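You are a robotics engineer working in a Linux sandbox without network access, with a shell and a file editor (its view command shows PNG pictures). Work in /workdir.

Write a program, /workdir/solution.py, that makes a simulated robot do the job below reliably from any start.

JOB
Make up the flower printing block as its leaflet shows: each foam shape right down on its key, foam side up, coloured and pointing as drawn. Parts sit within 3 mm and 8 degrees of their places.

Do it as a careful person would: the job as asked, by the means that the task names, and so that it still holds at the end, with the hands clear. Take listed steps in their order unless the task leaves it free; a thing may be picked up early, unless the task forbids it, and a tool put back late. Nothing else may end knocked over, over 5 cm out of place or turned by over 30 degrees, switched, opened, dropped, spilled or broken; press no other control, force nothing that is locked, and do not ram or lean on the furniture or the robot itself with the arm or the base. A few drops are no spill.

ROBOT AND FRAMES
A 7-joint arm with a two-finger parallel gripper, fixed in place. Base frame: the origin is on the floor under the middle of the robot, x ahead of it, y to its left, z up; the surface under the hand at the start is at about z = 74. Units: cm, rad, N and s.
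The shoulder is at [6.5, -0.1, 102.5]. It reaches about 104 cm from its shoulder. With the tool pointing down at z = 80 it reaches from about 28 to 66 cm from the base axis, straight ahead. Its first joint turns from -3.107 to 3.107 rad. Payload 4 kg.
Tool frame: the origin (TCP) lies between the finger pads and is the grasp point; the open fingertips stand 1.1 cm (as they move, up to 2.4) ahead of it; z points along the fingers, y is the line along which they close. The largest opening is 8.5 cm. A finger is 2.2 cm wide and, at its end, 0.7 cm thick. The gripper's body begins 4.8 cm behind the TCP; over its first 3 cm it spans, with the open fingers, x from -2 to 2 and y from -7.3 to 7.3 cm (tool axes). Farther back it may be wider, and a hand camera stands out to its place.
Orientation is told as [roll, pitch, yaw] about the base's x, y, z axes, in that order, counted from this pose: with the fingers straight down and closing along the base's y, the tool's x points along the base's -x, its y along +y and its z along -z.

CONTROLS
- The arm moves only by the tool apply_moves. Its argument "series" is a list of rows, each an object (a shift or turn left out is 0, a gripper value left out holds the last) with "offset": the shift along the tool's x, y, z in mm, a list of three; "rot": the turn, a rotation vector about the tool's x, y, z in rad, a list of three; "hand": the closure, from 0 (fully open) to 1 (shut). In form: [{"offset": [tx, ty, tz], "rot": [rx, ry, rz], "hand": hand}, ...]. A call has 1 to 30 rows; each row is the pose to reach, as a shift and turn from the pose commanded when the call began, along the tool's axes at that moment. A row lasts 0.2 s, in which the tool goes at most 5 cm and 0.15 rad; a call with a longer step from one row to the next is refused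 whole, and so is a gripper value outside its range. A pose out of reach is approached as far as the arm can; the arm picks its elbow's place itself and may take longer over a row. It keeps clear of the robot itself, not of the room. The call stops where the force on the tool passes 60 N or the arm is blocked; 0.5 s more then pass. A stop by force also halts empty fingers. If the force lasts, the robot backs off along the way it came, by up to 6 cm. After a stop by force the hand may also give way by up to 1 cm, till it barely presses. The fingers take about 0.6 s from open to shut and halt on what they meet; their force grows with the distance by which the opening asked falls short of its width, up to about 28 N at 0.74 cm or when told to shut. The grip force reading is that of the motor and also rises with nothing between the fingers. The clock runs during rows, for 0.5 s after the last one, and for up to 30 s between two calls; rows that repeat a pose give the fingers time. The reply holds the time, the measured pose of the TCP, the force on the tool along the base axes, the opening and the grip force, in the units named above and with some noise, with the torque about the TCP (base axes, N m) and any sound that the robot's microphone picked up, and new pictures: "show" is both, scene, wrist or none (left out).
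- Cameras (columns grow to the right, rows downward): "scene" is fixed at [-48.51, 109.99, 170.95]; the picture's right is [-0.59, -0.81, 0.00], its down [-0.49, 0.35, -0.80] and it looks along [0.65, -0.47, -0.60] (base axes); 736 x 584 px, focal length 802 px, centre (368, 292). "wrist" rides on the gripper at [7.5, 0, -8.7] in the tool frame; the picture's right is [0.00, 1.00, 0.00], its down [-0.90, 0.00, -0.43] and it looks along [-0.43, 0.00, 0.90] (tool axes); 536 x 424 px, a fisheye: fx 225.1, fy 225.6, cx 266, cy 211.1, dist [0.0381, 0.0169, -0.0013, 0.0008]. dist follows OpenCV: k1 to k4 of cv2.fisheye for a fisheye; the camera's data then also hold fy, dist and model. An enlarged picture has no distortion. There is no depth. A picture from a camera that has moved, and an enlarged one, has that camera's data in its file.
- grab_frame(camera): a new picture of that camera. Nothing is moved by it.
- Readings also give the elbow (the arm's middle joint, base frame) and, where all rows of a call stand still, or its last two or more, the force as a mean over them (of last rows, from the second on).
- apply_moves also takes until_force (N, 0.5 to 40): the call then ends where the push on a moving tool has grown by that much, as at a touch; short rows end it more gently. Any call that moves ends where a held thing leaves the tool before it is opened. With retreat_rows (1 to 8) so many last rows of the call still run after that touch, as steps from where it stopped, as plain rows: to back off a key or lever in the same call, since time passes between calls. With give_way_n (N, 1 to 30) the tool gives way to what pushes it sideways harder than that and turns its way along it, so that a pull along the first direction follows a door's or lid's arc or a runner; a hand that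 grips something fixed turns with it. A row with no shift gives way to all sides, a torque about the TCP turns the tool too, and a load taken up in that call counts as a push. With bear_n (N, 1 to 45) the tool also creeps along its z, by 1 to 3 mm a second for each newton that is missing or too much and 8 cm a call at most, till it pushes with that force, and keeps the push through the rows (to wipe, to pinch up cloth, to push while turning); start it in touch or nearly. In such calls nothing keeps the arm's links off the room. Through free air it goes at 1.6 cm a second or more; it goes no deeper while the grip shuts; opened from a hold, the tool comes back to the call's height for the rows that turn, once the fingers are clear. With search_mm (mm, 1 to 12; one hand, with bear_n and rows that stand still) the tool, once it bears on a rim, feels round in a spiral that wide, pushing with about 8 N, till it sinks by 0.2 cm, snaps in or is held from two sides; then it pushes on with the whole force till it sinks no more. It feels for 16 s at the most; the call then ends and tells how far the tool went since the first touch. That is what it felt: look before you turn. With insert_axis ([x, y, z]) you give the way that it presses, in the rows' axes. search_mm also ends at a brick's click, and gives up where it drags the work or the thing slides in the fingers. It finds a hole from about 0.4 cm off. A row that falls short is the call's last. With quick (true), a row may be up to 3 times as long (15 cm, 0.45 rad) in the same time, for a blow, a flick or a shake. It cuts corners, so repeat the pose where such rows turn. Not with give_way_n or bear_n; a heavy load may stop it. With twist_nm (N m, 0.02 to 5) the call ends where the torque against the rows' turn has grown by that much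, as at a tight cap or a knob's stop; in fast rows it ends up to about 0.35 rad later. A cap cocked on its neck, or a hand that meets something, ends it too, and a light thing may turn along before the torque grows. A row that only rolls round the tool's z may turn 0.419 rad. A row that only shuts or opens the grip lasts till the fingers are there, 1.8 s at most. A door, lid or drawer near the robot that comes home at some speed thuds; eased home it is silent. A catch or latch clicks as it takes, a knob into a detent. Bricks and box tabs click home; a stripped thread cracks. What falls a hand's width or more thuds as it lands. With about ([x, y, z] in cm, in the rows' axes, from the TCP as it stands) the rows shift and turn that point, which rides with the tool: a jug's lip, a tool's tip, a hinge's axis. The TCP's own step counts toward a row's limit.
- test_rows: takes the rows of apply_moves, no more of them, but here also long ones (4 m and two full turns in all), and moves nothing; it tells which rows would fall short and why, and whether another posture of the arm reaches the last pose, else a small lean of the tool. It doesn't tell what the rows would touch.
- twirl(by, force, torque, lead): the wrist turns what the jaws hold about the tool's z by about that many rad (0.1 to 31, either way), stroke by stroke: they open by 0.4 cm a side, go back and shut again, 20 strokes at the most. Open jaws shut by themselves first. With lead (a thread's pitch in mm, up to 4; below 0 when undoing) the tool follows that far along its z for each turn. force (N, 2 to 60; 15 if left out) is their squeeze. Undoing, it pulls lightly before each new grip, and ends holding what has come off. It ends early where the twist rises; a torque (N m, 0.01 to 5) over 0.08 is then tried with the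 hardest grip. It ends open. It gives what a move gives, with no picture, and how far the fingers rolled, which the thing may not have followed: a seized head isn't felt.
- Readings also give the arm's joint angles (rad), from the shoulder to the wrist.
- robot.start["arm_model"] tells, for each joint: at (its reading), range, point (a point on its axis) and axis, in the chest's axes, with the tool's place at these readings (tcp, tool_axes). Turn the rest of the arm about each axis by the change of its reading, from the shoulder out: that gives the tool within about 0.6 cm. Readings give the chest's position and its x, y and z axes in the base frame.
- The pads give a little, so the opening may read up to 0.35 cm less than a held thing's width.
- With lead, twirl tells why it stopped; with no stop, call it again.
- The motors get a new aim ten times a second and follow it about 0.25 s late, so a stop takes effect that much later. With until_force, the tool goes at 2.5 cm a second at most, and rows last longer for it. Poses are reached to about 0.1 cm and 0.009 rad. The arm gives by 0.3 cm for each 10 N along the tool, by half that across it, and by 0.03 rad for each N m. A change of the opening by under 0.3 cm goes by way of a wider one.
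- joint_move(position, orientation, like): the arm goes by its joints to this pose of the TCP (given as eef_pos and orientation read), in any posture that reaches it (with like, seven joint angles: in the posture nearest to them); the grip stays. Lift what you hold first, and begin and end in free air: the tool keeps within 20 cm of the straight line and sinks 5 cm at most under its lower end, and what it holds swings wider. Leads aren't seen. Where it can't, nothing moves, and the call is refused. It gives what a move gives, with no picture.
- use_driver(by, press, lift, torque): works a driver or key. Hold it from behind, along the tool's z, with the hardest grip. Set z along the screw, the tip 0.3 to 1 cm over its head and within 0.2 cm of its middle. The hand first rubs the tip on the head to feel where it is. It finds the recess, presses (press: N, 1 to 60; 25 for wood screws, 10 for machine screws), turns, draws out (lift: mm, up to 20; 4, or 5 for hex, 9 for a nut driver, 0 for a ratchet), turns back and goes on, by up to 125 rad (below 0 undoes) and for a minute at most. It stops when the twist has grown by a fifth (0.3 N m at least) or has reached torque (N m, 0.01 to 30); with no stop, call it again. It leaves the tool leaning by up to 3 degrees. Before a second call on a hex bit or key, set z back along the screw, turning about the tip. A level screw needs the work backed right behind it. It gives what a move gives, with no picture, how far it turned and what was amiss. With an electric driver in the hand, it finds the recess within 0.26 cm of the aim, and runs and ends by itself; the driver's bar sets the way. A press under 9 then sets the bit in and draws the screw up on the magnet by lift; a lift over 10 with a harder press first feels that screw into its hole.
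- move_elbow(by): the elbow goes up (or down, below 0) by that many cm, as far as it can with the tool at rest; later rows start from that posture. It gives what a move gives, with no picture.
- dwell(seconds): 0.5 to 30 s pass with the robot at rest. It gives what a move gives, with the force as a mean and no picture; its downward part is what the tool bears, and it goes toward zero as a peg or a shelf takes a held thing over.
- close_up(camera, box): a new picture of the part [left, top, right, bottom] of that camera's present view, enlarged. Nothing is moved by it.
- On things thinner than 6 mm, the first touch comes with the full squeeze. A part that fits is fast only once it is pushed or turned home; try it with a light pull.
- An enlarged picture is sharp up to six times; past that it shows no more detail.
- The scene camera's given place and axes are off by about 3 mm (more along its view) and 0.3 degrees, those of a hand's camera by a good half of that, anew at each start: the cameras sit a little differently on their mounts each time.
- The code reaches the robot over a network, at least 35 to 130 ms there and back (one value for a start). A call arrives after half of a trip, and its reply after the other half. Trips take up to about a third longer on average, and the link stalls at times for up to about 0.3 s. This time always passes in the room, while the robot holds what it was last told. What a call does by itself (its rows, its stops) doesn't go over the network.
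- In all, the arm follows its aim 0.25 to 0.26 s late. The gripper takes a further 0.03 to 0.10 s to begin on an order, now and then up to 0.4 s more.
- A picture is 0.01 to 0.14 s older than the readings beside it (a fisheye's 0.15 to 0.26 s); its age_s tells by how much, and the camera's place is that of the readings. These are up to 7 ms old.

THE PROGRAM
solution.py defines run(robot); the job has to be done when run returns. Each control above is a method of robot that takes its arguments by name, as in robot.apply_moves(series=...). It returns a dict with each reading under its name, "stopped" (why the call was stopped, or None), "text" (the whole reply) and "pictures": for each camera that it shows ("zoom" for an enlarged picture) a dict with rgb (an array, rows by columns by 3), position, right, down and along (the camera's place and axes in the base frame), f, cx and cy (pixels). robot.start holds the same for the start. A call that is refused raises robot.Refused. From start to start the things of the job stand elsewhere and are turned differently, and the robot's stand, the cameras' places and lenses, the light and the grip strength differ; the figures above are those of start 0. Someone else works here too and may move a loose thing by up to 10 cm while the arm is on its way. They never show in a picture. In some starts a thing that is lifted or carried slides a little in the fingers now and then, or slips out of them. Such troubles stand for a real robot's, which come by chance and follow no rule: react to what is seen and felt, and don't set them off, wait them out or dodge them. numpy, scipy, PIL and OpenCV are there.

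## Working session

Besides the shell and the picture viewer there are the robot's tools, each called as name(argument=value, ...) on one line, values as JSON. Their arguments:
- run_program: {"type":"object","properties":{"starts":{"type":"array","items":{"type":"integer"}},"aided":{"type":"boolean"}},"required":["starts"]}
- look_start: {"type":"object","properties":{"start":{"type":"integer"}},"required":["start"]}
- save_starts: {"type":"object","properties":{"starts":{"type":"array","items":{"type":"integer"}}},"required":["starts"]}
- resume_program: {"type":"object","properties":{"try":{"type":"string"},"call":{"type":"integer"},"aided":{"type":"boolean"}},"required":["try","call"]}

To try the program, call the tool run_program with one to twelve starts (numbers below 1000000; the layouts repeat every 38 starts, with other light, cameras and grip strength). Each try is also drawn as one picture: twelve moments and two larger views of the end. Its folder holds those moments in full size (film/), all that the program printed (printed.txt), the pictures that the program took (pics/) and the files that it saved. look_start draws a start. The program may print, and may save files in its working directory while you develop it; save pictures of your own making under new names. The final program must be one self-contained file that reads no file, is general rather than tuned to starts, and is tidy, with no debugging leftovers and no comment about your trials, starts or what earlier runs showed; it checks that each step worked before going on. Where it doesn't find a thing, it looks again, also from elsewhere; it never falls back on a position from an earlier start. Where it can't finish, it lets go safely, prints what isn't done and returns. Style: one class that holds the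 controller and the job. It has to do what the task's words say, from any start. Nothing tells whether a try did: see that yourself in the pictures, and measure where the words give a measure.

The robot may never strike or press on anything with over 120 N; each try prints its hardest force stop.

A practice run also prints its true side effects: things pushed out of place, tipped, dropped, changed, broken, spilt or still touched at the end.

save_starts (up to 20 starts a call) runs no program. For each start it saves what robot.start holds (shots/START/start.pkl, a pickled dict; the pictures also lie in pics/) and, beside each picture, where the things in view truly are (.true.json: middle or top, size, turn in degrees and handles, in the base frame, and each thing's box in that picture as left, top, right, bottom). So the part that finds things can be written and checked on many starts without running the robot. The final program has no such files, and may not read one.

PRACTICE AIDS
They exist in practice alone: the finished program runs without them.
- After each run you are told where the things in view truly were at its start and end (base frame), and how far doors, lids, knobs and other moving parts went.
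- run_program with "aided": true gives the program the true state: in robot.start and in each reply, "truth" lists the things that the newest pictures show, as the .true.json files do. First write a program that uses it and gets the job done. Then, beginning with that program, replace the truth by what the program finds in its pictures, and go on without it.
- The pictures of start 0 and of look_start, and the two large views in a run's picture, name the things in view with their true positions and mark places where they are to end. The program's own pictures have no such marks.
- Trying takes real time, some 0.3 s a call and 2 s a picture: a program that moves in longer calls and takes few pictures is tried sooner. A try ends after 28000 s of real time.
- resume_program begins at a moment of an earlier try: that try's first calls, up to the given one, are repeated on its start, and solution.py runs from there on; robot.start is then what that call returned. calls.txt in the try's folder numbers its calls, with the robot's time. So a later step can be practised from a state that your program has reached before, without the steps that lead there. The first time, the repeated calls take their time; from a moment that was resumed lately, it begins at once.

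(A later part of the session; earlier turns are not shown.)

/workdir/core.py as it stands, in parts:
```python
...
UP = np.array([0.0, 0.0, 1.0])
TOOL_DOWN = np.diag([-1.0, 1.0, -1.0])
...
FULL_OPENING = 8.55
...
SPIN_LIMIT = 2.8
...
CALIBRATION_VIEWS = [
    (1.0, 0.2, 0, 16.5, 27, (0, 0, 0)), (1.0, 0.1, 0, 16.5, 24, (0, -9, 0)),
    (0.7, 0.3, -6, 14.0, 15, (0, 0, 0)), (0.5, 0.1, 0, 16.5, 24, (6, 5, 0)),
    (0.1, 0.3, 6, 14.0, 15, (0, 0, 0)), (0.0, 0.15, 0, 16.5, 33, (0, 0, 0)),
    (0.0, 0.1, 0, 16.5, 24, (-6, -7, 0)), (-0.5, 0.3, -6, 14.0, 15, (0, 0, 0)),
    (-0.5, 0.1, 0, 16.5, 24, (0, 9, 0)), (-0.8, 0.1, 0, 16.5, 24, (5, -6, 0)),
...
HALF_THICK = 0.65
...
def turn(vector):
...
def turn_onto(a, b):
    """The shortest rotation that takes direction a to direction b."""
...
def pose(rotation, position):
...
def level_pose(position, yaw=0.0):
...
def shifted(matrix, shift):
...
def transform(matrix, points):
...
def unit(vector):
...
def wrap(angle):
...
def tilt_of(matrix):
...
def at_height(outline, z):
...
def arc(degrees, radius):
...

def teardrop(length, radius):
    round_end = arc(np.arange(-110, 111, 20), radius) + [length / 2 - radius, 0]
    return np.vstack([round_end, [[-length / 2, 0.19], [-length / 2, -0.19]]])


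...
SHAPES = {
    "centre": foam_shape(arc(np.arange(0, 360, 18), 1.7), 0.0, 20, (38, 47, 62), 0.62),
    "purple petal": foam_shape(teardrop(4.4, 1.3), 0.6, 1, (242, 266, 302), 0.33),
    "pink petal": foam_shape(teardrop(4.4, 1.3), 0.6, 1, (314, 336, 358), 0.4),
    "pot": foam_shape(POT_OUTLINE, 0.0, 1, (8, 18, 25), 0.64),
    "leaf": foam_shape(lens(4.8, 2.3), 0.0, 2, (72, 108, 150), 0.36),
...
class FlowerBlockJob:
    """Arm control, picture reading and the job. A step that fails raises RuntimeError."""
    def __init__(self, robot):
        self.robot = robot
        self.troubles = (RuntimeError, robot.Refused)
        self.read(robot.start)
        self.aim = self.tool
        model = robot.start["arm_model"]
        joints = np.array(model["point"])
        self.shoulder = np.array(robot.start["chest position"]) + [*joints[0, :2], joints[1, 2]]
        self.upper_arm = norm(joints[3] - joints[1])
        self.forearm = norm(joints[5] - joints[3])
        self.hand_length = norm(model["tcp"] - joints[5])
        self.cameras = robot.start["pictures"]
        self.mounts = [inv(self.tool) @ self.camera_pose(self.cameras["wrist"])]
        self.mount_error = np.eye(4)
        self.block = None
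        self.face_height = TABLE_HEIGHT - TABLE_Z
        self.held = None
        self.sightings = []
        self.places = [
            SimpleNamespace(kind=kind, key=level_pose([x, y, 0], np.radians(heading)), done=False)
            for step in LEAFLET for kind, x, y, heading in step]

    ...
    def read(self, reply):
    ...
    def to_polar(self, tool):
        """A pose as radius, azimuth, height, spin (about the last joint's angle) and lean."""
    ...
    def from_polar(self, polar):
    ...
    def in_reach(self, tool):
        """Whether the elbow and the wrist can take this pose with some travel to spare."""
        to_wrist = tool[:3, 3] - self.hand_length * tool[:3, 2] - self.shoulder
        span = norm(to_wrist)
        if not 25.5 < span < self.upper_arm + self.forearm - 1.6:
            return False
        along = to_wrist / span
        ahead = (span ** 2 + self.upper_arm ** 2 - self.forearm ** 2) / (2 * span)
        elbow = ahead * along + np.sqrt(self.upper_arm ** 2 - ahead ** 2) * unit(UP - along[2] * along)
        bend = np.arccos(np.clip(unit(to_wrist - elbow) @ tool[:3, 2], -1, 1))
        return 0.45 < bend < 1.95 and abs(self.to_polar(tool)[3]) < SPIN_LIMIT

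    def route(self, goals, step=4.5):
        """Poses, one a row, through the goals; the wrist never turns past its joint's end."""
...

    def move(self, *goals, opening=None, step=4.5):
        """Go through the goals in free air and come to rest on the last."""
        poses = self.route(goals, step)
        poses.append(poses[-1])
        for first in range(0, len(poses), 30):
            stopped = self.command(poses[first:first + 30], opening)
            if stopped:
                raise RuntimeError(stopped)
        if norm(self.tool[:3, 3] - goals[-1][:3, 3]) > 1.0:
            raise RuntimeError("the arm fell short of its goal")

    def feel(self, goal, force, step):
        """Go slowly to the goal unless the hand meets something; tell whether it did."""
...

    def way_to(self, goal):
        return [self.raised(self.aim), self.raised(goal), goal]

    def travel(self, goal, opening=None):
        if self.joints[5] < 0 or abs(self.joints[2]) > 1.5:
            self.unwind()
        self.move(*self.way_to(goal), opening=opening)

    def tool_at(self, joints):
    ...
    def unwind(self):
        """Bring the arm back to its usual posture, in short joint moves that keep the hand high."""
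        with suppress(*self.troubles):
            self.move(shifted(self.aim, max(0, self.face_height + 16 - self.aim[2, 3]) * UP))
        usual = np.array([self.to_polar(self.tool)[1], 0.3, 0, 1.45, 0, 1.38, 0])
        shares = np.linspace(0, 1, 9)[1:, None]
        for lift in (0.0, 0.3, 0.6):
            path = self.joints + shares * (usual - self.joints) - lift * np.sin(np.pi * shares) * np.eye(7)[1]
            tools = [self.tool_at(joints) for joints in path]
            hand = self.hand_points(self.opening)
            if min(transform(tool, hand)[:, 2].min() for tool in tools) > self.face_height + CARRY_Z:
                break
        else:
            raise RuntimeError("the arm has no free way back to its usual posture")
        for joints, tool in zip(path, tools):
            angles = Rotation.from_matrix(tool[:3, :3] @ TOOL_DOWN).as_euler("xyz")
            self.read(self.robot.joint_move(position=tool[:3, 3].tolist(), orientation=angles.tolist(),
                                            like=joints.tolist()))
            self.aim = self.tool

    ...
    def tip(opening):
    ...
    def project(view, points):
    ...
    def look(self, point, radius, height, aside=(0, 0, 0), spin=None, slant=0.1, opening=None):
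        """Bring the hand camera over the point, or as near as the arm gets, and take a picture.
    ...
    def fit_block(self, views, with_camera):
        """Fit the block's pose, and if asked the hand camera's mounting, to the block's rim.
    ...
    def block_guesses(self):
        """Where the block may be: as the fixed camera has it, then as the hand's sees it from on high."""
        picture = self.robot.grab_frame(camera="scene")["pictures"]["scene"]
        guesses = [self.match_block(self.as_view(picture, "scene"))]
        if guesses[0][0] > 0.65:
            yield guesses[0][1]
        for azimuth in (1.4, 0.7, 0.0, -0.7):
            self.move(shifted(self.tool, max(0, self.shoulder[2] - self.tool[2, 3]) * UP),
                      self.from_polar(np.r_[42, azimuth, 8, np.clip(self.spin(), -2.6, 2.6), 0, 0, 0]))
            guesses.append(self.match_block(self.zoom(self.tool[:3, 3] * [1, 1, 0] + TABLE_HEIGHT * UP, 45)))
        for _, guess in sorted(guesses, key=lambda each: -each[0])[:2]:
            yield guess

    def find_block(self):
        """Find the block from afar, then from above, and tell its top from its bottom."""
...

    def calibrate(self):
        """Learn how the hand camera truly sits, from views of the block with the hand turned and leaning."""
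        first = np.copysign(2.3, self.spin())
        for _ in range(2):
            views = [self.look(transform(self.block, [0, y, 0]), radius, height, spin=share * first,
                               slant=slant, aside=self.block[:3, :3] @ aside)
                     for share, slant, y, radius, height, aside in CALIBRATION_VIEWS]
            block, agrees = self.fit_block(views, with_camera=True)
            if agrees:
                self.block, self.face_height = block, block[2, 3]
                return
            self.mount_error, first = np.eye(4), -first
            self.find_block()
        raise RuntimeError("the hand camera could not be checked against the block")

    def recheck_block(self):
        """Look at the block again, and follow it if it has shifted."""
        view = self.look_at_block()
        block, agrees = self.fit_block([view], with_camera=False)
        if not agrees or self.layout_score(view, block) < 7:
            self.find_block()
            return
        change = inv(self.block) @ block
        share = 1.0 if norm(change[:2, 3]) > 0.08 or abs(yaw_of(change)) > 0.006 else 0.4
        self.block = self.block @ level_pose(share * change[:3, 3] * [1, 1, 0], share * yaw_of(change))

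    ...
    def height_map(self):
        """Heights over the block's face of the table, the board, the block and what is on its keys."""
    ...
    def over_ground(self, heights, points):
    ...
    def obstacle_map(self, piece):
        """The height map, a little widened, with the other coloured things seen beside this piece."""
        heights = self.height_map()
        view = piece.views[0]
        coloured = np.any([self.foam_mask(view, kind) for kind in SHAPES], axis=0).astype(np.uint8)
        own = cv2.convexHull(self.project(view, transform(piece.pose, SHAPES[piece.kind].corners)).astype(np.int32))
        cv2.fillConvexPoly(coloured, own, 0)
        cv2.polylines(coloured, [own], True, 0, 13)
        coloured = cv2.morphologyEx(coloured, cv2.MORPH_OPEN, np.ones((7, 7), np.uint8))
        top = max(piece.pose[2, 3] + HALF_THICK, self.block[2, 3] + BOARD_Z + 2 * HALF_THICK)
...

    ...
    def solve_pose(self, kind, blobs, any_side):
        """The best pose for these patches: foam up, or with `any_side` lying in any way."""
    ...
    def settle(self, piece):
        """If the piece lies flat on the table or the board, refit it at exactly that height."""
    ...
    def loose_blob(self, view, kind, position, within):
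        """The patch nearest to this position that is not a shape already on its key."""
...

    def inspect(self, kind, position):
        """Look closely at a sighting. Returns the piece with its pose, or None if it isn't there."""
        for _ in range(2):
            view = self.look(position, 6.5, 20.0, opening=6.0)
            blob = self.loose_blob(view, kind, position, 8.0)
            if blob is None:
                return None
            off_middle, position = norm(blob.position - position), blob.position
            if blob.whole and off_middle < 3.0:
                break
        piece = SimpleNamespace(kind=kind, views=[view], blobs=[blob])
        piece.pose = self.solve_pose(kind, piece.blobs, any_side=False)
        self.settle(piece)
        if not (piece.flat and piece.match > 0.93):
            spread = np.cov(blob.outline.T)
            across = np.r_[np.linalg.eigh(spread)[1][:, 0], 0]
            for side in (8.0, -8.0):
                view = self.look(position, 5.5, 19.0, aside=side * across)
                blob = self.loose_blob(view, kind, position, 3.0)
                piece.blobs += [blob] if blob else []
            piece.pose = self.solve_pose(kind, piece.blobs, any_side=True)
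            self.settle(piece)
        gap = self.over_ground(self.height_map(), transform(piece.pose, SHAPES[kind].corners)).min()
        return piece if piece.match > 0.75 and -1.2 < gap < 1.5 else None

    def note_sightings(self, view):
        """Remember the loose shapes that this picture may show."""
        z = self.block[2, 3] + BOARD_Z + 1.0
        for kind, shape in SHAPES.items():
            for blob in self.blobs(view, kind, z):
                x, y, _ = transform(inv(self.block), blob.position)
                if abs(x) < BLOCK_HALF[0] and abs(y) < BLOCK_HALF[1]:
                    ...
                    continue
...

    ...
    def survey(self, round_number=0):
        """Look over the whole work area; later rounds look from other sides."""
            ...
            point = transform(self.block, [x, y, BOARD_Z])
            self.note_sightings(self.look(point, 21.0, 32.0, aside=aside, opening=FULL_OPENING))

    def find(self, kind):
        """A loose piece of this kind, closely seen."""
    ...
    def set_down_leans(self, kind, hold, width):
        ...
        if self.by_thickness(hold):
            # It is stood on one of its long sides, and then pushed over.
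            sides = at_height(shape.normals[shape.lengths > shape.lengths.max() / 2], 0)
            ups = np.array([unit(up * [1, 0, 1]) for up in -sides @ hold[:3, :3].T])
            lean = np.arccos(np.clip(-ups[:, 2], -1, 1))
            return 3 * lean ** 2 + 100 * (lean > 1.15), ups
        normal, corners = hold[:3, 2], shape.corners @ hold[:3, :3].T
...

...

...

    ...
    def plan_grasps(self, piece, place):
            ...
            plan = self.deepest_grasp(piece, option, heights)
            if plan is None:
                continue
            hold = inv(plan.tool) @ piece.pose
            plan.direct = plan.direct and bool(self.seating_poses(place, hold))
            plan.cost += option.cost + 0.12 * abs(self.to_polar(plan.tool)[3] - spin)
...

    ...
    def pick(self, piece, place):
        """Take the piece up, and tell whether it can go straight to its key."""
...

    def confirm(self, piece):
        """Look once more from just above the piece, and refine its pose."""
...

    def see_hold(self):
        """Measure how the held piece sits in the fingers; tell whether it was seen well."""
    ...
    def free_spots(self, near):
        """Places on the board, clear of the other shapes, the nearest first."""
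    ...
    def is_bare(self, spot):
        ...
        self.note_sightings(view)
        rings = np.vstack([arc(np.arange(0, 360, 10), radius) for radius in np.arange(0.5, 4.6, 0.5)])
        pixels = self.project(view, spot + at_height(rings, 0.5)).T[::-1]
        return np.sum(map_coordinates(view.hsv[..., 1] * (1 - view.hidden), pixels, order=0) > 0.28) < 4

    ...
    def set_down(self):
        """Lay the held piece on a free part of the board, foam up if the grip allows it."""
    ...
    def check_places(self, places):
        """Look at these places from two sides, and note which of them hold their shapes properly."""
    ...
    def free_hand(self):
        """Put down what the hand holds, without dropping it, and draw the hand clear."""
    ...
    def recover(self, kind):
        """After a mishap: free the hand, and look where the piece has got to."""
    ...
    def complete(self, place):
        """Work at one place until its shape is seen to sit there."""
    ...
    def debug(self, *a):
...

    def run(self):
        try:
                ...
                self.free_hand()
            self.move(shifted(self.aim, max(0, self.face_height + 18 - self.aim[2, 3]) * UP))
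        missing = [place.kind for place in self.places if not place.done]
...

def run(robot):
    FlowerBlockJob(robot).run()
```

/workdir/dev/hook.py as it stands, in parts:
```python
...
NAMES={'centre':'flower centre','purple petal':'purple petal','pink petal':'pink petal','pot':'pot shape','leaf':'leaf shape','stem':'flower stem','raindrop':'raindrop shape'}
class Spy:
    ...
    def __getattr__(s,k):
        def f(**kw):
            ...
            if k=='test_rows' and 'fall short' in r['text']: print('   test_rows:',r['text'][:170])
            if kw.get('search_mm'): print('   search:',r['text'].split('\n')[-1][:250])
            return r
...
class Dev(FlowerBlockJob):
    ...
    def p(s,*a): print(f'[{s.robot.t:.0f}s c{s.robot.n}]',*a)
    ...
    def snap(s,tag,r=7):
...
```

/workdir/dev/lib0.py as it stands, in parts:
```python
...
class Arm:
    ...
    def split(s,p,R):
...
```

View /tmp/a.png

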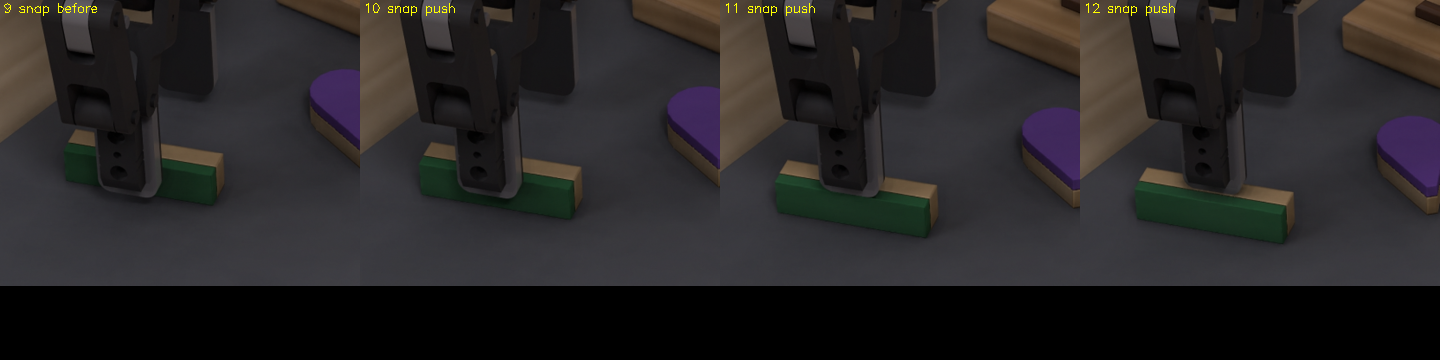

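```bash
cd /workdir && python - <<'E'
s=open('core.py').read()
def rep(a,b,n=1):
    global s
    assert s.count(a)==n,(s.count(a),a)
    s=s.replace(a,b)
rep('''            # It is stood on one of its long sides, and then pushed over.
''','''            # It is stood on one of its long sides, and then pushed over; a squat one only slides.
            squat = np.ptp(shape.outline[:, 1]) < 3 * HALF_THICK
''')
rep("return 3 * lean ** 2 + 100 * (lean > 1.15), ups","return 7 * squat + 3 * lean ** 2 + 100 * (lean > 1.15), ups")
open('core.py','w').write(s)
E
grep -n "###" -A2 runs/013_start2/out.txt | cut -c1-160 | head; grep -n "###" -A2 runs/013_start26/out.txt | cut -c1-160 | head -20
cat > dev/s3.py <<'E'
def go(j):
    T=[t for t in j.robot._r.start['truth'] if t.get('tilt',0)>60 and t['name'] in NAMES.values()]
    t=T[0]; kind={v:k for k,v in NAMES.items()}[t['name']]
    cmd=j.command
    def command(poses,*a,**k):
        if k.get('until_force')==6.0:
            n=len(poses)//3+1
            j.snap('before',5)
            for i in range(0,len(poses),n):
                r=cmd(poses[i:i+n],*a,**k); j.snap('push',5); print(r,j.force)
            return r
        return cmd(poses,*a,**k)
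    j.command=command
    pc=j.inspect(kind,np.array(t['centre'])+.5*UP)
    j.pick(pc,[p for p in j.places if p.kind==kind][0]); j.see_hold(); j.set_down()
    j.find(kind)
E
python mk.py runs/013_start2 20 dev/s3.py
```

```text
4:[55s c39] ### hard purple petal 38 sighting doubt [np.float64(0.4)]
5-[64s c45] inspect purple petal [  6.5 -16.8  -1.5] tilt 37 flat False match 0.98 pic 20 | err [-0.01  0.06 -0.12] dyaw 0.2 true tilt 38
6-[64s c45]   plan n69 cost 3.97 w 4.38 open 5.8 direct False lean 12 cpu 1.5
--
12:[97s c65] ### hard raindrop 90 sighting doubt [np.float64(1.9)]
13-[108s c71] inspect raindrop [-26.3 -17.9  -1.7] tilt 89 flat False match 0.95 pic 28 | err [ 0.03  0.03 -0.04] dyaw 0.1 true tilt 90
14-[108s c71]   plan n96 cost 4.30 w 1.30 open 2.7 direct False lean 1 cpu 1.4
--
39:[250s c165] ### hard raindrop 21 sighting doubt [np.float64(0.2)]
40-[259s c171] inspect raindrop [10.2 17.1 -1.4] tilt 23 flat False match 0.96 pic 53 | err [-0.05 -0.05 -0.13] dyaw 0.7 true tilt 21
4:[54s c39] ### hard pink petal 18 sighting doubt [np.float64(0.3)]
5-[63s c45] inspect pink petal [ 17.5 -17.1  -1.3] tilt 18 flat False match 0.98 pic 20 | err [-0.02 -0.05  0.  ] dyaw -0.2 true tilt 18
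6-[63s c45]   plan n59 cost 2.53 w 2.56 open 4.0 direct False lean 11 cpu 0.4
--
12:[92s c65] ### hard purple petal 90 sighting doubt [np.float64(1.8)]
13-[101s c71] inspect purple petal [ 2.5 17.3 -1.7] tilt 89 flat False match 0.87 pic 28 | err [ 0.02 -0.03 -0.21] dyaw 0.0 true tilt 90
14-[101s c71]   plan n69 cost 4.36 w 1.30 open 2.7 direct False lean 1 cpu 0.9
--
20:[132s c91] ### hard raindrop 20 sighting doubt [np.float64(0.4)]
21-[141s c97] inspect raindrop [-31.  -15.3  -1.4] tilt 21 flat False match 0.96 pic 36 | err [ 0.   -0.08 -0.09] dyaw 0.0 true tilt 20
22-[141s c97]   plan n24 cost 2.32 w 2.17 open 3.6 direct False lean 16 cpu 0.2
log entry is call 41
```

resume_program(try="013_start2", call=41, aided=true)

```text
start 2: the program crashed; ended at 69 s after 5 calls; force stops 0; side effects: none; picture: runs/016_start2/film.png
truly, at the start (base frame, cm): flower centre middle [24.6, 59.7, 75.5], turned -56.0 degrees; pink petal middle [58.1, 41.0, 75.5], turned 36.0 degrees; purple petal middle [33.7, 68.4, 75.5], turned -2.0 degrees; pink petal middle [15.8, 40.3, 74.6], turned -70.0 degrees; purple petal middle [28.4, 29.1, 75.1], turned -29.0 degrees; pink petal middle [47.5, 65.2, 74.6], turned 11.0 degrees; purple petal middle [67.5, 43.0, 74.6], turned -84.0 degrees; flower stem middle [33.2, 21.4, 74.6], turned -41.0 degrees; leaf shape middle [17.0, 49.1, 75.5], turned -24.0 degrees; leaf shape middle [61.5, 32.5, 75.5], turned -179.0 degrees; pot shape middle [47.6, 30.5, 75.5], turned 162.0 degrees; raindrop shape middle [4.4, 51.5, 74.8], turned -18.0 degrees; raindrop shape middle [55.0, 50.5, 75.2], turned -169.0 degrees; orange t-shirt middle [2.2, 72.0, 77.2], its own corners (two of the hem, then the upper outer ends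) [[6.0, 72.8, 74.1], [4.6, 74.2, 74.3], [-5.3, 77.3, 74.1], [11.1, 72.2, 74.6]], the middle of its top edge [-3.3, 61.8, 74.4], 21% lying open; printing block middle [35.7, 45.6, 76.0], turned -45.0 degrees
truly, at the end (base frame, cm): flower centre middle [24.6, 59.7, 75.5], turned -56.0 degrees; pink petal middle [58.1, 41.0, 75.5], turned 36.0 degrees; purple petal middle [33.7, 68.4, 75.5], turned -2.0 degrees; pink petal middle [15.8, 40.3, 74.6], turned -70.0 degrees; purple petal middle [28.4, 29.1, 75.1], turned -29.0 degrees; pink petal middle [47.5, 65.2, 74.6], turned 11.0 degrees; purple petal middle [67.5, 43.0, 74.6], turned -84.0 degrees; flower stem middle [33.2, 21.4, 74.6], turned -41.0 degrees; leaf shape middle [17.0, 49.1, 75.5], turned -24.0 degrees; leaf shape middle [61.5, 32.5, 75.5], turned -179.0 degrees; pot shape middle [47.6, 30.5, 75.5], turned 162.0 degrees; raindrop shape middle [4.4, 51.5, 74.8], turned -18.0 degrees; raindrop shape middle [55.0, 50.5, 75.2], turned -169.0 degrees; orange t-shirt middle [2.2, 72.0, 77.2], its own corners (two of the hem, then the upper outer ends) [[6.0, 72.8, 74.1], [4.6, 74.2, 74.3], [-5.3, 77.3, 74.1], [11.1, 72.2, 74.6]], the middle of its top edge [-3.3, 61.8, 74.4], 21% lying open; baren knob middle [-2.5, 93.7, 75.6], turned 135.0 degrees; folded teal t-shirt middle [17.6, 91.9, 77.1], turned -44.0 degrees

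[69s c5] END [0.21 0.54 0.85]
Traceback (most recent call last):
  File "solution.py", line 1422, in run
    with contextlib.redirect_stdout(out): job.run()
                                          ~~~~~~~^^
  File "solution.py", line 1452, in <lambda>
    j.run=lambda:go(j)
                 ~~^^^
  File "solution.py", line 1443, in go
    pc=j.inspect(kind,np.array(t['centre'])+.5*UP)
  File "solution.py", line 1389, in inspect
    s.tag=kind; i=len(s.log); pc=super().inspect(kind,position)
                                 ~~~~~~~~~~~~~~~^^^^^^^^^^^^^^^
  File "solution.py", line 814, in inspect
    view = self.look(position, 5.5, 19.0, aside=side * across)
  File "solution.py", line 433, in look
    self.travel(min(options)[2], opening)
    ~~~~~~~~~~~^^^^^^^^^^^^^^^^^^^^^^^^^^
  File "solution.py", line 297, in travel
    self.move(*self.way_to(goal), opening=opening)
    ~~~~~~~~~^^^^^^^^^^^^^^^^^^^^^^^^^^^^^^^^^^^^^
  File "solution.py", line 275, in move
    raise RuntimeError("the arm fell short of its goal")
RuntimeError: the arm fell short of its goal
```

```bash
cd /workdir && cut -c1-200 runs/016_start2/out.txt; python lg.py runs/016_start2/log.pkl 4 360 tag=snap; cat > dev/tr.py <<'E'
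import pickle,numpy as np,sys
L=pickle.load(open(sys.argv[1]+'/log.pkl','rb'))
for z in L:
    if z['tag'].startswith('snap'):
        T=[t for t in z['truth'] if t['name']==sys.argv[2]]; t=min(T,key=lambda t:np.linalg.norm(t['centre']-z['tool'][:3,3]))
        print(z['tag'],z['tool'][:3,3].round(2),z['tool'][:3,1].round(2),z['opening'],t['centre'],t['tilt'])
E
python dev/tr.py runs/016_start2 'raindrop shape'
```

```text
Traceback (most recent call last):
  File "/workdir/lg.py", line 17, in <module>
    cv2.imwrite('/tmp/a.png',np.vstack([np.hstack(cells[i:i+cols]) for i in range(0,len(cells),cols)]))
                             ~~~~~~~~~^^^^^^^^^^^^^^^^^^^^^^^^^^^^^^^^^^^^^^^^^^^^^^^^^^^^^^^^^^^^^^^^
ValueError: need at least one array to concatenate
```

View /tmp/a.png

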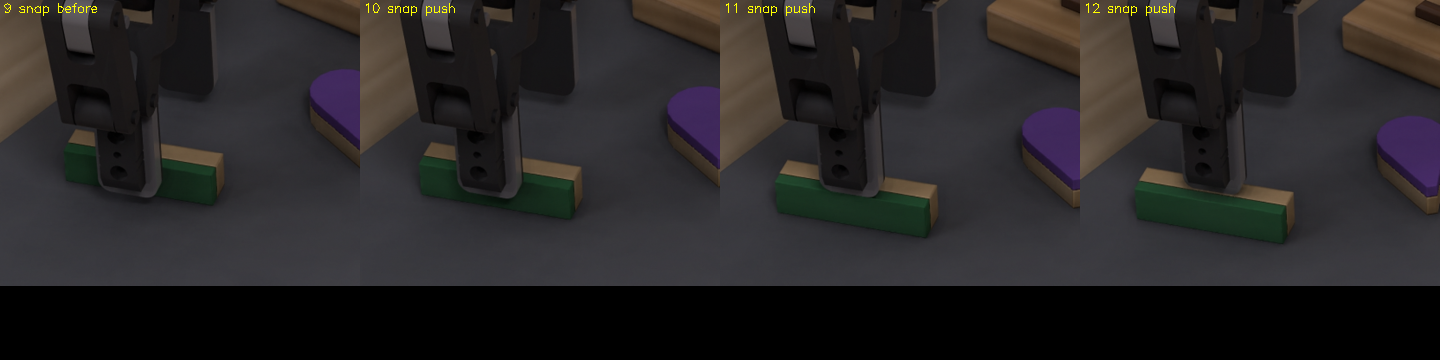

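```bash
cd /workdir && python - <<'E'
s=open('/workdir/dev/hook.py').read()
s=s.replace('''            if kw.get('search_mm')''','''            if k=='apply_moves' and 'short by' in r['text']: print('   SHORT:',[l[:260] for l in r['text'].split('\\n') if 'short by' in l],r['eef_pos'],r['orientation'],r['joint angles'])
            if kw.get('search_mm')''')
open('/workdir/dev/hook.py','w').write(s)
E
python mk.py runs/013_start2 20 dev/s3.py
```

```text
log entry is call 41
```

resume_program(try="013_start2", call=41, aided=true)

```text
start 2: the program ran to its end; ended at 105 s after 36 calls; force stops 0; side effects: none; picture: runs/017_start2/film.png
truly, at the start (base frame, cm): flower centre middle [24.6, 59.7, 75.5], turned -56.0 degrees; pink petal middle [58.1, 41.0, 75.5], turned 36.0 degrees; purple petal middle [33.7, 68.4, 75.5], turned -2.0 degrees; pink petal middle [15.8, 40.3, 74.6], turned -70.0 degrees; purple petal middle [28.4, 29.1, 75.1], turned -29.0 degrees; pink petal middle [47.5, 65.2, 74.6], turned 11.0 degrees; purple petal middle [67.5, 43.0, 74.6], turned -84.0 degrees; flower stem middle [33.2, 21.4, 74.6], turned -41.0 degrees; leaf shape middle [17.0, 49.1, 75.5], turned -24.0 degrees; leaf shape middle [61.5, 32.5, 75.5], turned -179.0 degrees; pot shape middle [47.6, 30.5, 75.5], turned 162.0 degrees; raindrop shape middle [4.4, 51.5, 74.8], turned -18.0 degrees; raindrop shape middle [55.0, 50.5, 75.2], turned -169.0 degrees; orange t-shirt middle [2.2, 72.0, 77.2], its own corners (two of the hem, then the upper outer ends) [[6.0, 72.8, 74.1], [4.6, 74.2, 74.3], [-5.3, 77.3, 74.1], [11.1, 72.2, 74.6]], the middle of its top edge [-3.3, 61.8, 74.4], 21% lying open; printing block middle [35.7, 45.6, 76.0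], turned -45.0 degrees
truly, at the end (base frame, cm): flower centre middle [24.6, 59.7, 75.5], turned -56.0 degrees; pink petal middle [58.1, 41.0, 75.5], turned 36.0 degrees; purple petal middle [33.7, 68.4, 75.5], turned -2.0 degrees; pink petal middle [15.8, 40.3, 74.6], turned -70.0 degrees; purple petal middle [28.4, 29.1, 75.1], turned -29.0 degrees; pink petal middle [47.5, 65.2, 74.6], turned 11.0 degrees; purple petal middle [67.5, 43.0, 74.6], turned -84.0 degrees; flower stem middle [33.2, 21.4, 74.6], turned -41.0 degrees; leaf shape middle [17.0, 49.1, 75.5], turned -24.0 degrees; leaf shape middle [61.5, 32.5, 75.5], turned -179.0 degrees; pot shape middle [47.6, 30.5, 75.5], turned 162.0 degrees; raindrop shape middle [14.7, 57.9, 75.5], turned 0.0 degrees; raindrop shape middle [55.0, 50.5, 75.2], turned -169.0 degrees; orange t-shirt middle [2.2, 72.0, 77.2], its own corners (two of the hem, then the upper outer ends) [[6.0, 72.8, 74.1], [4.6, 74.2, 74.3], [-5.3, 77.3, 74.1], [11.1, 72.2, 74.6]], the middle of its top edge [-3.3, 61.8, 74.4], 21% lying open; folded teal t-shirt middle [17.6, 91.9, 77.1], turned -44.0 degrees; printing block middle [35.7, 45.6, 76.0], turned -45.0 degrees
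None [-0.8  0.4 -0.2]
None [0.1 0.2 0.9]
None [-0.3 -0.2  0.6]
[105s c36] END [0.32 0.54 0.91]
```

```bash
cd /workdir && cut -c1-600 runs/017_start2/out.txt
```

```text
   SHORT: ["out of reach, approached as far as the arm can: row 13 (row 13: the arm would meet the robot's body; short by 0.2 cm and 0.14 rad)"] [-0.49, 50.84, 87.66] [-0.314, -0.136, 2.384] [1.693, 0.515, -0.166, 1.857, 0.541, 0.557, -3.035]
[69s c6] inspect raindrop [-26.3 -17.9  -1.8] tilt 88 flat False match 0.94 pic 0 | err [ 0.01 -0.01 -0.12] dyaw 0.2 true tilt 90
[69s c6]   plan n51 cost 2.92 w 1.30 open 2.7 direct False lean 2 cpu 0.4
[73s c9]   confirm tilt 89 flat False match 0.92 | err [ 0.   -0.01 -0.12] dyaw 0.4 true tilt 90
[79s c14]   hold kept [-0.1, -0.04, 0.0, -0.4, 0.1, -0.2] free [-0.09, -0.03, -0.0, -1.2, 0.4, -0.2] [0.009 0.005] mid -0.04 pic 4 | err [-0.06  0.07 -0.13] dyaw -0.3 true tilt 87
[81s c16]   bare True [-23.   -7.5] pic 5
None [-0.8  0.4 -0.2]
None [0.1 0.2 0.9]
None [-0.3 -0.2  0.6]
[97s c30]   set down, lean 0
[105s c36] inspect raindrop [-23.5  -6.1  -0.9] tilt 0 flat True match 0.98 pic 10 | err [ 0.03 -0.04  0.03] dyaw 0.4 true tilt 0
```

```bash
cd /workdir && python lg.py runs/017_start2/log.pkl 4 360 tag=snap; python dev/tr.py runs/017_start2 'raindrop shape'
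python - <<'E'
s=open('/workdir/core.py').read()
def rep(a,b,n=1):
    global s
    assert s.count(a)==n,(s.count(a),a)
    s=s.replace(a,b)
rep('''        bend = np.arccos(np.clip(unit(to_wrist - elbow) @ tool[:3, 2], -1, 1))
        return 0.45 < bend < 1.95 and abs(self.to_polar(tool)[3]) < SPIN_LIMIT
''','''        x, y, z = unit(to_wrist - elbow) @ tool[:3, :3]
        spin = self.to_polar(tool)[3]
        last_joint = spin + wrap(np.arctan2(y, x) - spin)
        return 0.45 < np.arccos(np.clip(z, -1, 1)) < 1.95 and max(abs(spin), abs(last_joint)) < SPIN_LIMIT
''')
rep('''    def move(self, *goals, opening=None, step=4.5):
        """Go through the goals in free air and come to rest on the last."""
        poses = self.route(goals, step)
        poses.append(poses[-1])
        for first in range(0, len(poses), 30):
            stopped = self.command(poses[first:first + 30], opening)
            if stopped:
                raise RuntimeError(stopped)
        if norm(self.tool[:3, 3] - goals[-1][:3, 3]) > 1.0:
            raise RuntimeError("the arm fell short of its goal")
''','''    def move(self, *goals, opening=None, step=4.5, roughly=False):
        """Go through the goals in free air and come to rest on the last; `roughly`, as near as may be."""
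        poses = self.route(goals, step)
        poses.append(poses[-1])
        for first in range(0, len(poses), 30):
            part = poses[first:first + 30]
            stopped = self.command(part, opening)
            if stopped:
                raise RuntimeError(stopped)
            if norm(self.tool[:3, 3] - part[-1][:3, 3]) > 1.0:
                if roughly:
                    return
                raise RuntimeError("the arm fell short of its goal")
''')
rep('''    def travel(self, goal, opening=None):''','''    def travel(self, goal, opening=None, roughly=False):''')
rep('''        self.move(*self.way_to(goal), opening=opening)''','''        self.move(*self.way_to(goal), opening=opening, roughly=roughly)''')
rep('''        self.travel(min(options)[2], opening)''','''        self.travel(min(options)[2], opening, roughly=True)''')
rep('''        with suppress(*self.troubles):
            self.move(shifted(self.aim, max(0, self.face_height + 16 - self.aim[2, 3]) * UP))
        usual''','''        self.rise_to(self.face_height + 16)
        usual''')
rep('''    def way_to(self, goal):''','''    def rise_to(self, height):
        self.move(shifted(self.aim, max(0.0, height - self.aim[2, 3]) * UP), roughly=True)

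    def way_to(self, goal):''')
rep('''            self.move(shifted(self.aim, max(0, self.face_height + 18 - self.aim[2, 3]) * UP))''','''            self.rise_to(self.face_height + 18)''')
rep('''            self.move(shifted(self.tool, max(0, self.shoulder[2] - self.tool[2, 3]) * UP),
                      self.from_polar(np.r_[42, azimuth, 8, np.clip(self.spin(), -2.6, 2.6), 0, 0, 0]))''','''            self.rise_to(self.shoulder[2])
            self.move(self.from_polar(np.r_[42, azimuth, 8, np.clip(self.spin(), -2.6, 2.6), 0, 0, 0]))''')
open('/workdir/core.py','w').write(s)
import sys; sys.path.insert(0,'/workdir')
from core import *
import pickle
d=pickle.load(open('/workdir/shots/2/start.pkl','rb'))
class R: start=d; Refused=KeyError
j=FlowerBlockJob(R)
def q7(tool):
    to_wrist = tool[:3, 3] - j.hand_length * tool[:3, 2] - j.shoulder; span=norm(to_wrist); along=to_wrist/span
    ahead = (span ** 2 + j.upper_arm ** 2 - j.forearm ** 2) / (2 * span)
    elbow = ahead * along + np.sqrt(j.upper_arm ** 2 - ahead ** 2) * unit(UP - along[2] * along)
    x,y,z=unit(to_wrist-elbow)@tool[:3,:3]; return np.arctan2(y,x),np.arccos(z),j.to_polar(tool)[3]
print(q7(pose(Rotation.from_euler('xyz',[-0.314, -0.136, 2.384]).as_matrix()@TOOL_DOWN,[-0.49, 50.84, 87.66])))
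for q in ([.5,.5,0,1.6,.7,1.0,1.0],[.5,.5,0,1.6,-.7,.8,-2.0],[1,.5,0,1.6,0,1.0,2.5]): print(q,q7(j.tool_at(np.array(q))))
E
```

```text
snap before [15.13 57.81 78.47] [-0.34 -0.94  0.  ] 5.47 [14.2, 56.4, 75.7] 90
snap push [15.5  58.74 78.95] [-0.34 -0.94  0.  ] 5.47 [14.3, 56.7, 75.9] 78
snap push [15.75 59.87 79.  ] [-0.34 -0.94  0.  ] 5.47 [14.7, 57.9, 75.5] 0
snap push [16.1  60.74 78.63] [-0.34 -0.94  0.  ] 5.47 [14.7, 57.9, 75.5] 0
(np.float64(-2.9069928827827467), np.float64(0.523296375378318), np.float64(-2.4769686765454573))
[0.5, 0.5, 0, 1.6, 0.7, 1.0, 1.0] (np.float64(0.9974694598060627), np.float64(1.0009977094079072), np.float64(1.6888740151128072))
[0.5, 0.5, 0, 1.6, -0.7, 0.8, -2.0] (np.float64(-2.0032825767540166), np.float64(0.7993131384793557), np.float64(-2.684395576190627))
[1, 0.5, 0, 1.6, 0, 1.0, 2.5] (np.float64(2.497130029032248), np.float64(1.0001925241959955), np.float64(2.4972411913113))
```

View /tmp/a.png

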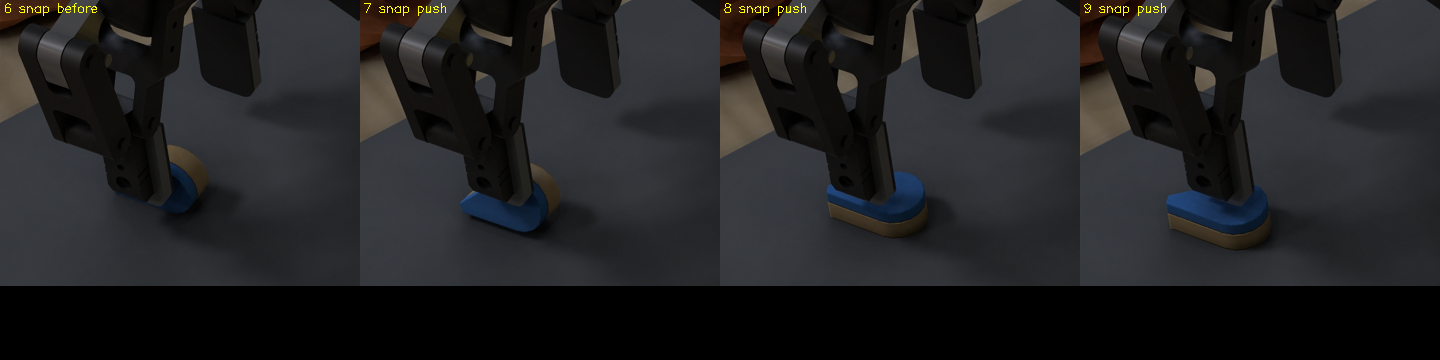

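```bash
cd /workdir && python - <<'E'
s=open('/workdir/core.py').read()
def rep(a,b,n=1):
    global s
    assert s.count(a)==n,(s.count(a),a)
    s=s.replace(a,b)
a=s.index('    def inspect(self'); b=s.index('    def note_sightings')
s=s[:a]+'''    def inspect(self, kind, position):
        """Look closely at a sighting. Returns the piece with its pose, or None if it isn't there."""
        for _ in range(2):
            view = self.look(position, 6.5, 20.0, opening=6.0)
            blob = self.loose_blob(view, kind, position, 8.0)
            if blob is None:
                break
            off_middle, position = norm(blob.position - position), blob.position
            if blob.whole and off_middle < 3.0:
                break
        piece = SimpleNamespace(kind=kind, view=view, blobs=[], flat=False)
        # Of a piece that lies foam down, only a band shows, and only from the sides.
        asides = at_height(arc([0, 90, 180, 270], 12.0), 0)
        if blob and blob.area > 0.8:
            piece.blobs = [blob]
            piece.pose = self.solve_pose(kind, piece.blobs, any_side=False)
            self.settle(piece)
            asides = np.outer([8.0, -8.0], [*np.linalg.eigh(np.cov(blob.outline.T))[1][:, 0], 0])
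        if not (piece.flat and piece.match > 0.93):
            for count, aside in enumerate(asides):
                blob = self.loose_blob(self.look(position, 5.5, 19.0, aside=aside), kind, position, 3.5)
                piece.blobs += [blob] if blob else []
                if count and not piece.blobs:
                    return None
            piece.pose = self.solve_pose(kind, piece.blobs, any_side=True)
            self.settle(piece)
        gap = self.over_ground(self.height_map(), transform(piece.pose, SHAPES[kind].corners)).min()
        self.debug("inspected", [piece.match, gap, np.degrees(tilt_of(piece.pose)), len(piece.blobs)], None)
        return piece if piece.match > 0.75 and -1.2 < gap < 1.5 else None

'''+s[b:]
rep("view = piece.views[0]","view = piece.view")
rep('''            self.note_sightings(self.look(point, 21.0, 32.0, aside=aside, opening=FULL_OPENING))''',
'''            with suppress(*self.troubles):
                self.note_sightings(self.look(point, 21.0, 32.0, aside=aside, opening=FULL_OPENING))''')
a=s.index('    def calibrate(self'); b=s.index('    def recheck_block')
s=s[:a]+'''    def calibrate(self):
        """Learn how the hand camera truly sits, from views of the block with the hand turned and leaning."""
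        first = np.copysign(2.3, self.spin())
        views = [self.look(transform(self.block, [0, y, 0]), radius, height, spin=share * first,
                           slant=slant, aside=self.block[:3, :3] @ aside)
                 for share, slant, y, radius, height, aside in CALIBRATION_VIEWS]
        block, agrees = self.fit_block(views, with_camera=True)
        if not agrees:
            self.mount_error = np.eye(4)
            raise RuntimeError("the hand camera could not be checked against the block")
        self.block, self.face_height = block, block[2, 3]

'''+s[b:]
rep('''            if plan is None:
                raise RuntimeError("no way to grasp the " + piece.kind)
            self.travel''','''            if plan is None:
                self.slide_clear(piece)
                raise RuntimeError("there was no room to grasp the " + piece.kind)
            self.travel''')
rep('''    def confirm(self, piece):''','''    def slide_clear(self, piece):
        """Draw a piece that the fingers can't get round into the open, with their tips on top of it."""
        heights, middle = self.obstacle_map(piece), piece.pose[:3, 3]
        spot = self.free_spots(middle)[0]

        def crowding(way):
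            around = middle + way + at_height(disc(3.0), 0)
            return np.mean(self.over_ground(heights, around) < 0) + 0.03 * norm(middle + way - spot)

        way = min(at_height(arc(np.arange(0, 360, 30), 3.0), 0), key=crowding)
        top = transform(piece.pose, SHAPES[piece.kind].corners)[:, 2].max()
        tool = pose(turn_onto(self.aim[:3, 2], -UP) @ self.aim[:3, :3], [*middle[:2], top + self.tip(0.0)])
        self.travel(shifted(tool, 0.8 * UP), opening=0.0)
        if self.feel(shifted(tool, -1.2 * UP), force=2.0, step=0.15):
            self.feel(shifted(self.aim, way), force=6.0, step=0.3)
        self.move(shifted(self.aim, 2.0 * UP), step=0.8)

    def confirm(self, piece):''')
rep('''def teardrop(''','''def disc(radius):
    return np.vstack([arc(np.arange(0, 360, 10), each) for each in np.arange(radius, 0, -0.5)])


def teardrop(''')
rep('''        rings = np.vstack([arc(np.arange(0, 360, 10), radius) for radius in np.arange(0.5, 4.6, 0.5)])
        pixels = self.project(view, spot + at_height(rings, 0.5)).T[::-1]''','''        pixels = self.project(view, spot + at_height(disc(4.5), 0.5)).T[::-1]''')
a=s.index('    def run(self):'); b=s.index('\n\ndef run(robot)')
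s=s[:a]+'''    def prepare(self):
        """Find the block and check the hand camera against it; tell whether that succeeded."""
        for _ in range(3):
            try:
                self.find_block()
                self.calibrate()
                return True
            except self.troubles as trouble:
                print("Looking again: %s." % trouble)
        return False

    def make_up(self):
        """Go through the leaflet, look over the result, and make good what is amiss."""
        self.survey()
        for _ in range(3):
            for place in self.places:
                self.complete(place)
            for step in range(len(LEAFLET)):
                with suppress(*self.troubles):
                    self.check_places([place for place in self.places if place.step == step])
            if all(place.done for place in self.places):
                return

    def run(self):
        if self.prepare():
            self.make_up()
        with suppress(*self.troubles):
            if self.held:
                self.free_hand()
            self.rise_to(self.face_height + 18)
        missing = [place.kind for place in self.places if not place.done]
        print("Not done: " + ", ".join(missing) if missing else "All shapes are on their keys.")
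'''+s[b:]
rep('''            SimpleNamespace(kind=kind, key=level_pose([x, y, 0], np.radians(heading)), done=False)
            for step in LEAFLET for kind, x, y, heading in step]''','''            SimpleNamespace(kind=kind, step=step, key=level_pose([x, y, 0], np.radians(heading)), done=False)
            for step, shapes in enumerate(LEAFLET) for kind, x, y, heading in shapes]''')
open('/workdir/core.py','w').write(s)
E
grep -n "views" dev/t7.py dev/off.py | head
cat > dev/s4.py <<'E'
# turn pieces foam down (planner fed a flipped pose), then look at them
def go(j):
    FL=pose(turn([np.pi,0,0]),[0,0,0])
    j.survey()
    real_settle=j.settle
    def truth(kind,p):
        T=[t for t in j.robot.truth if t['name']==NAMES[kind]]
        return min(T,key=lambda t:norm(t['centre']-p))
    for kind in KINDS:
        place=[p for p in j.places if p.kind==kind][0]
        j.p('### flip',kind)
        for n in range(4):
            try:
                pc=j.find(kind)
                if pc is None: print('lost'); break
                if tilt_of(pc.pose)>2.8: break
                pc.pose=pc.pose@FL; pc.flat=False
                j.confirm=lambda pc:None
                j.pick(pc,place); j.set_down()
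                t=truth(kind,j.tool[:3,3]); j.snap('after',6); t=truth(kind,j.tool[:3,3]); j.p('  now',t['centre'],t['tilt'])
                if t['tilt']>160:
                    j.sightings=[e for e in j.sightings if e.doubt>=0]
                    j.inspect(kind,np.array(t['centre'])); break
            except j.troubles as e: print('Trying again:',e); j.recover(kind)
E
(echo "KINDS=['raindrop','stem','centre','pot','leaf','pink petal']"; cat dev/s4.py) > /tmp/s.py; python - <<'E'
import pickle
L=pickle.load(open('/workdir/runs/009_start11/log.pkl','rb'))
print([(i,z['n'],z['tag']) for i,z in enumerate(L[12:22],12)])
E
python mk.py runs/009_start11 14 /tmp/s.py
```

```text
[(12, 25, 'survey '), (13, 27, 'survey '), (14, 29, 'survey '), (15, 31, 'survey '), (16, 33, 'survey '), (17, 35, 'inspect centre'), (18, 38, 'confirm centre'), (19, 44, 'see_hold centre'), (20, 69, 'check_places centre'), (21, 71, 'check_places centre')]
log entry is call 29
```

resume_program(try="009_start11", call=29, aided=true)

```text
start 11: the program ran to its end; ended at 662 s after 457 calls; force stops 0; side effects: none; picture: runs/018_start11/film.png
truly, at the start (base frame, cm): flower centre middle [19.8, 26.0, 74.6], turned -21.0 degrees; pink petal middle [59.5, 26.4, 75.5], turned -122.0 degrees; purple petal middle [2.1, 45.4, 74.6], turned 95.0 degrees; pink petal middle [28.9, 64.8, 75.5], turned 99.0 degrees; purple petal middle [36.4, 21.3, 75.5], turned -56.0 degrees; pink petal middle [20.8, 66.1, 75.5], turned -116.0 degrees; purple petal middle [39.5, 10.0, 74.6], turned 159.0 degrees; flower stem middle [47.9, 16.8, 75.5], turned -47.0 degrees; leaf shape middle [21.8, 42.4, 75.5], turned -118.0 degrees; leaf shape middle [53.5, 21.9, 75.5], turned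 20.0 degrees; pot shape middle [44.2, 24.4, 75.5], turned -40.0 degrees; raindrop shape middle [12.8, 49.1, 75.5], turned -18.0 degrees; raindrop shape middle [57.2, 41.7, 74.6], turned 126.0 degrees; printing block middle [35.7, 38.5, 76.0], turned -45.0 degrees; work board middle [35.7, 38.5, 74.8], turned -45.0 degrees
truly, at the end (base frame, cm): flower centre middle [17.6, 49.4, 76.6], turned 80.0 degrees; pink petal middle [53.7, 24.1, 75.9], turned -180.0 degrees; purple petal middle [2.1, 45.4, 74.6], turned 95.0 degrees; pink petal middle [28.9, 64.8, 75.5], turned 99.0 degrees; purple petal middle [36.4, 21.3, 75.5], turned -56.0 degrees; pink petal middle [20.8, 66.1, 75.5], turned -116.0 degrees; purple petal middle [39.5, 10.0, 74.6], turned 159.0 degrees; flower stem middle [48.4, 32.8, 75.5], turned 141.0 degrees; leaf shape middle [21.8, 42.4, 75.5], turned -118.0 degrees; leaf shape middle [25.2, 49.6, 75.5], turned 136.0 degrees; pot shape middle [44.0, 22.4, 77.1], turned -179.0 degrees; raindrop shape middle [12.7, 46.8, 75.5], turned -140.0 degrees; raindrop shape middle [57.2, 41.7, 74.6], turned 126.0 degrees; printing block middle [35.7, 38.5, 76.0], turned -45.0 degrees; work board middle [35.7, 38.5, 74.8], turned -45.0 degrees
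Trying again: the rows must be a list of 1 to 30 entries
Trying again: the rows must be a list of 1 to 30 entries
Trying again: the rows must be a list of 1 to 30 entries
Trying again: the rows must be a list of 1 to 30 entries
Trying again: the rows must be a list of 1 to 30 entries
Trying again: the rows must be a list of 1 to 30 entries
Trying again: the rows must be a list of 1 to 30 entries
Trying again: the rows must be a list of 1 to 30 entries
Trying again: the rows must be a list of 1 to 30 entries
[662s c448] END [1.42 1.24 1.27]
```

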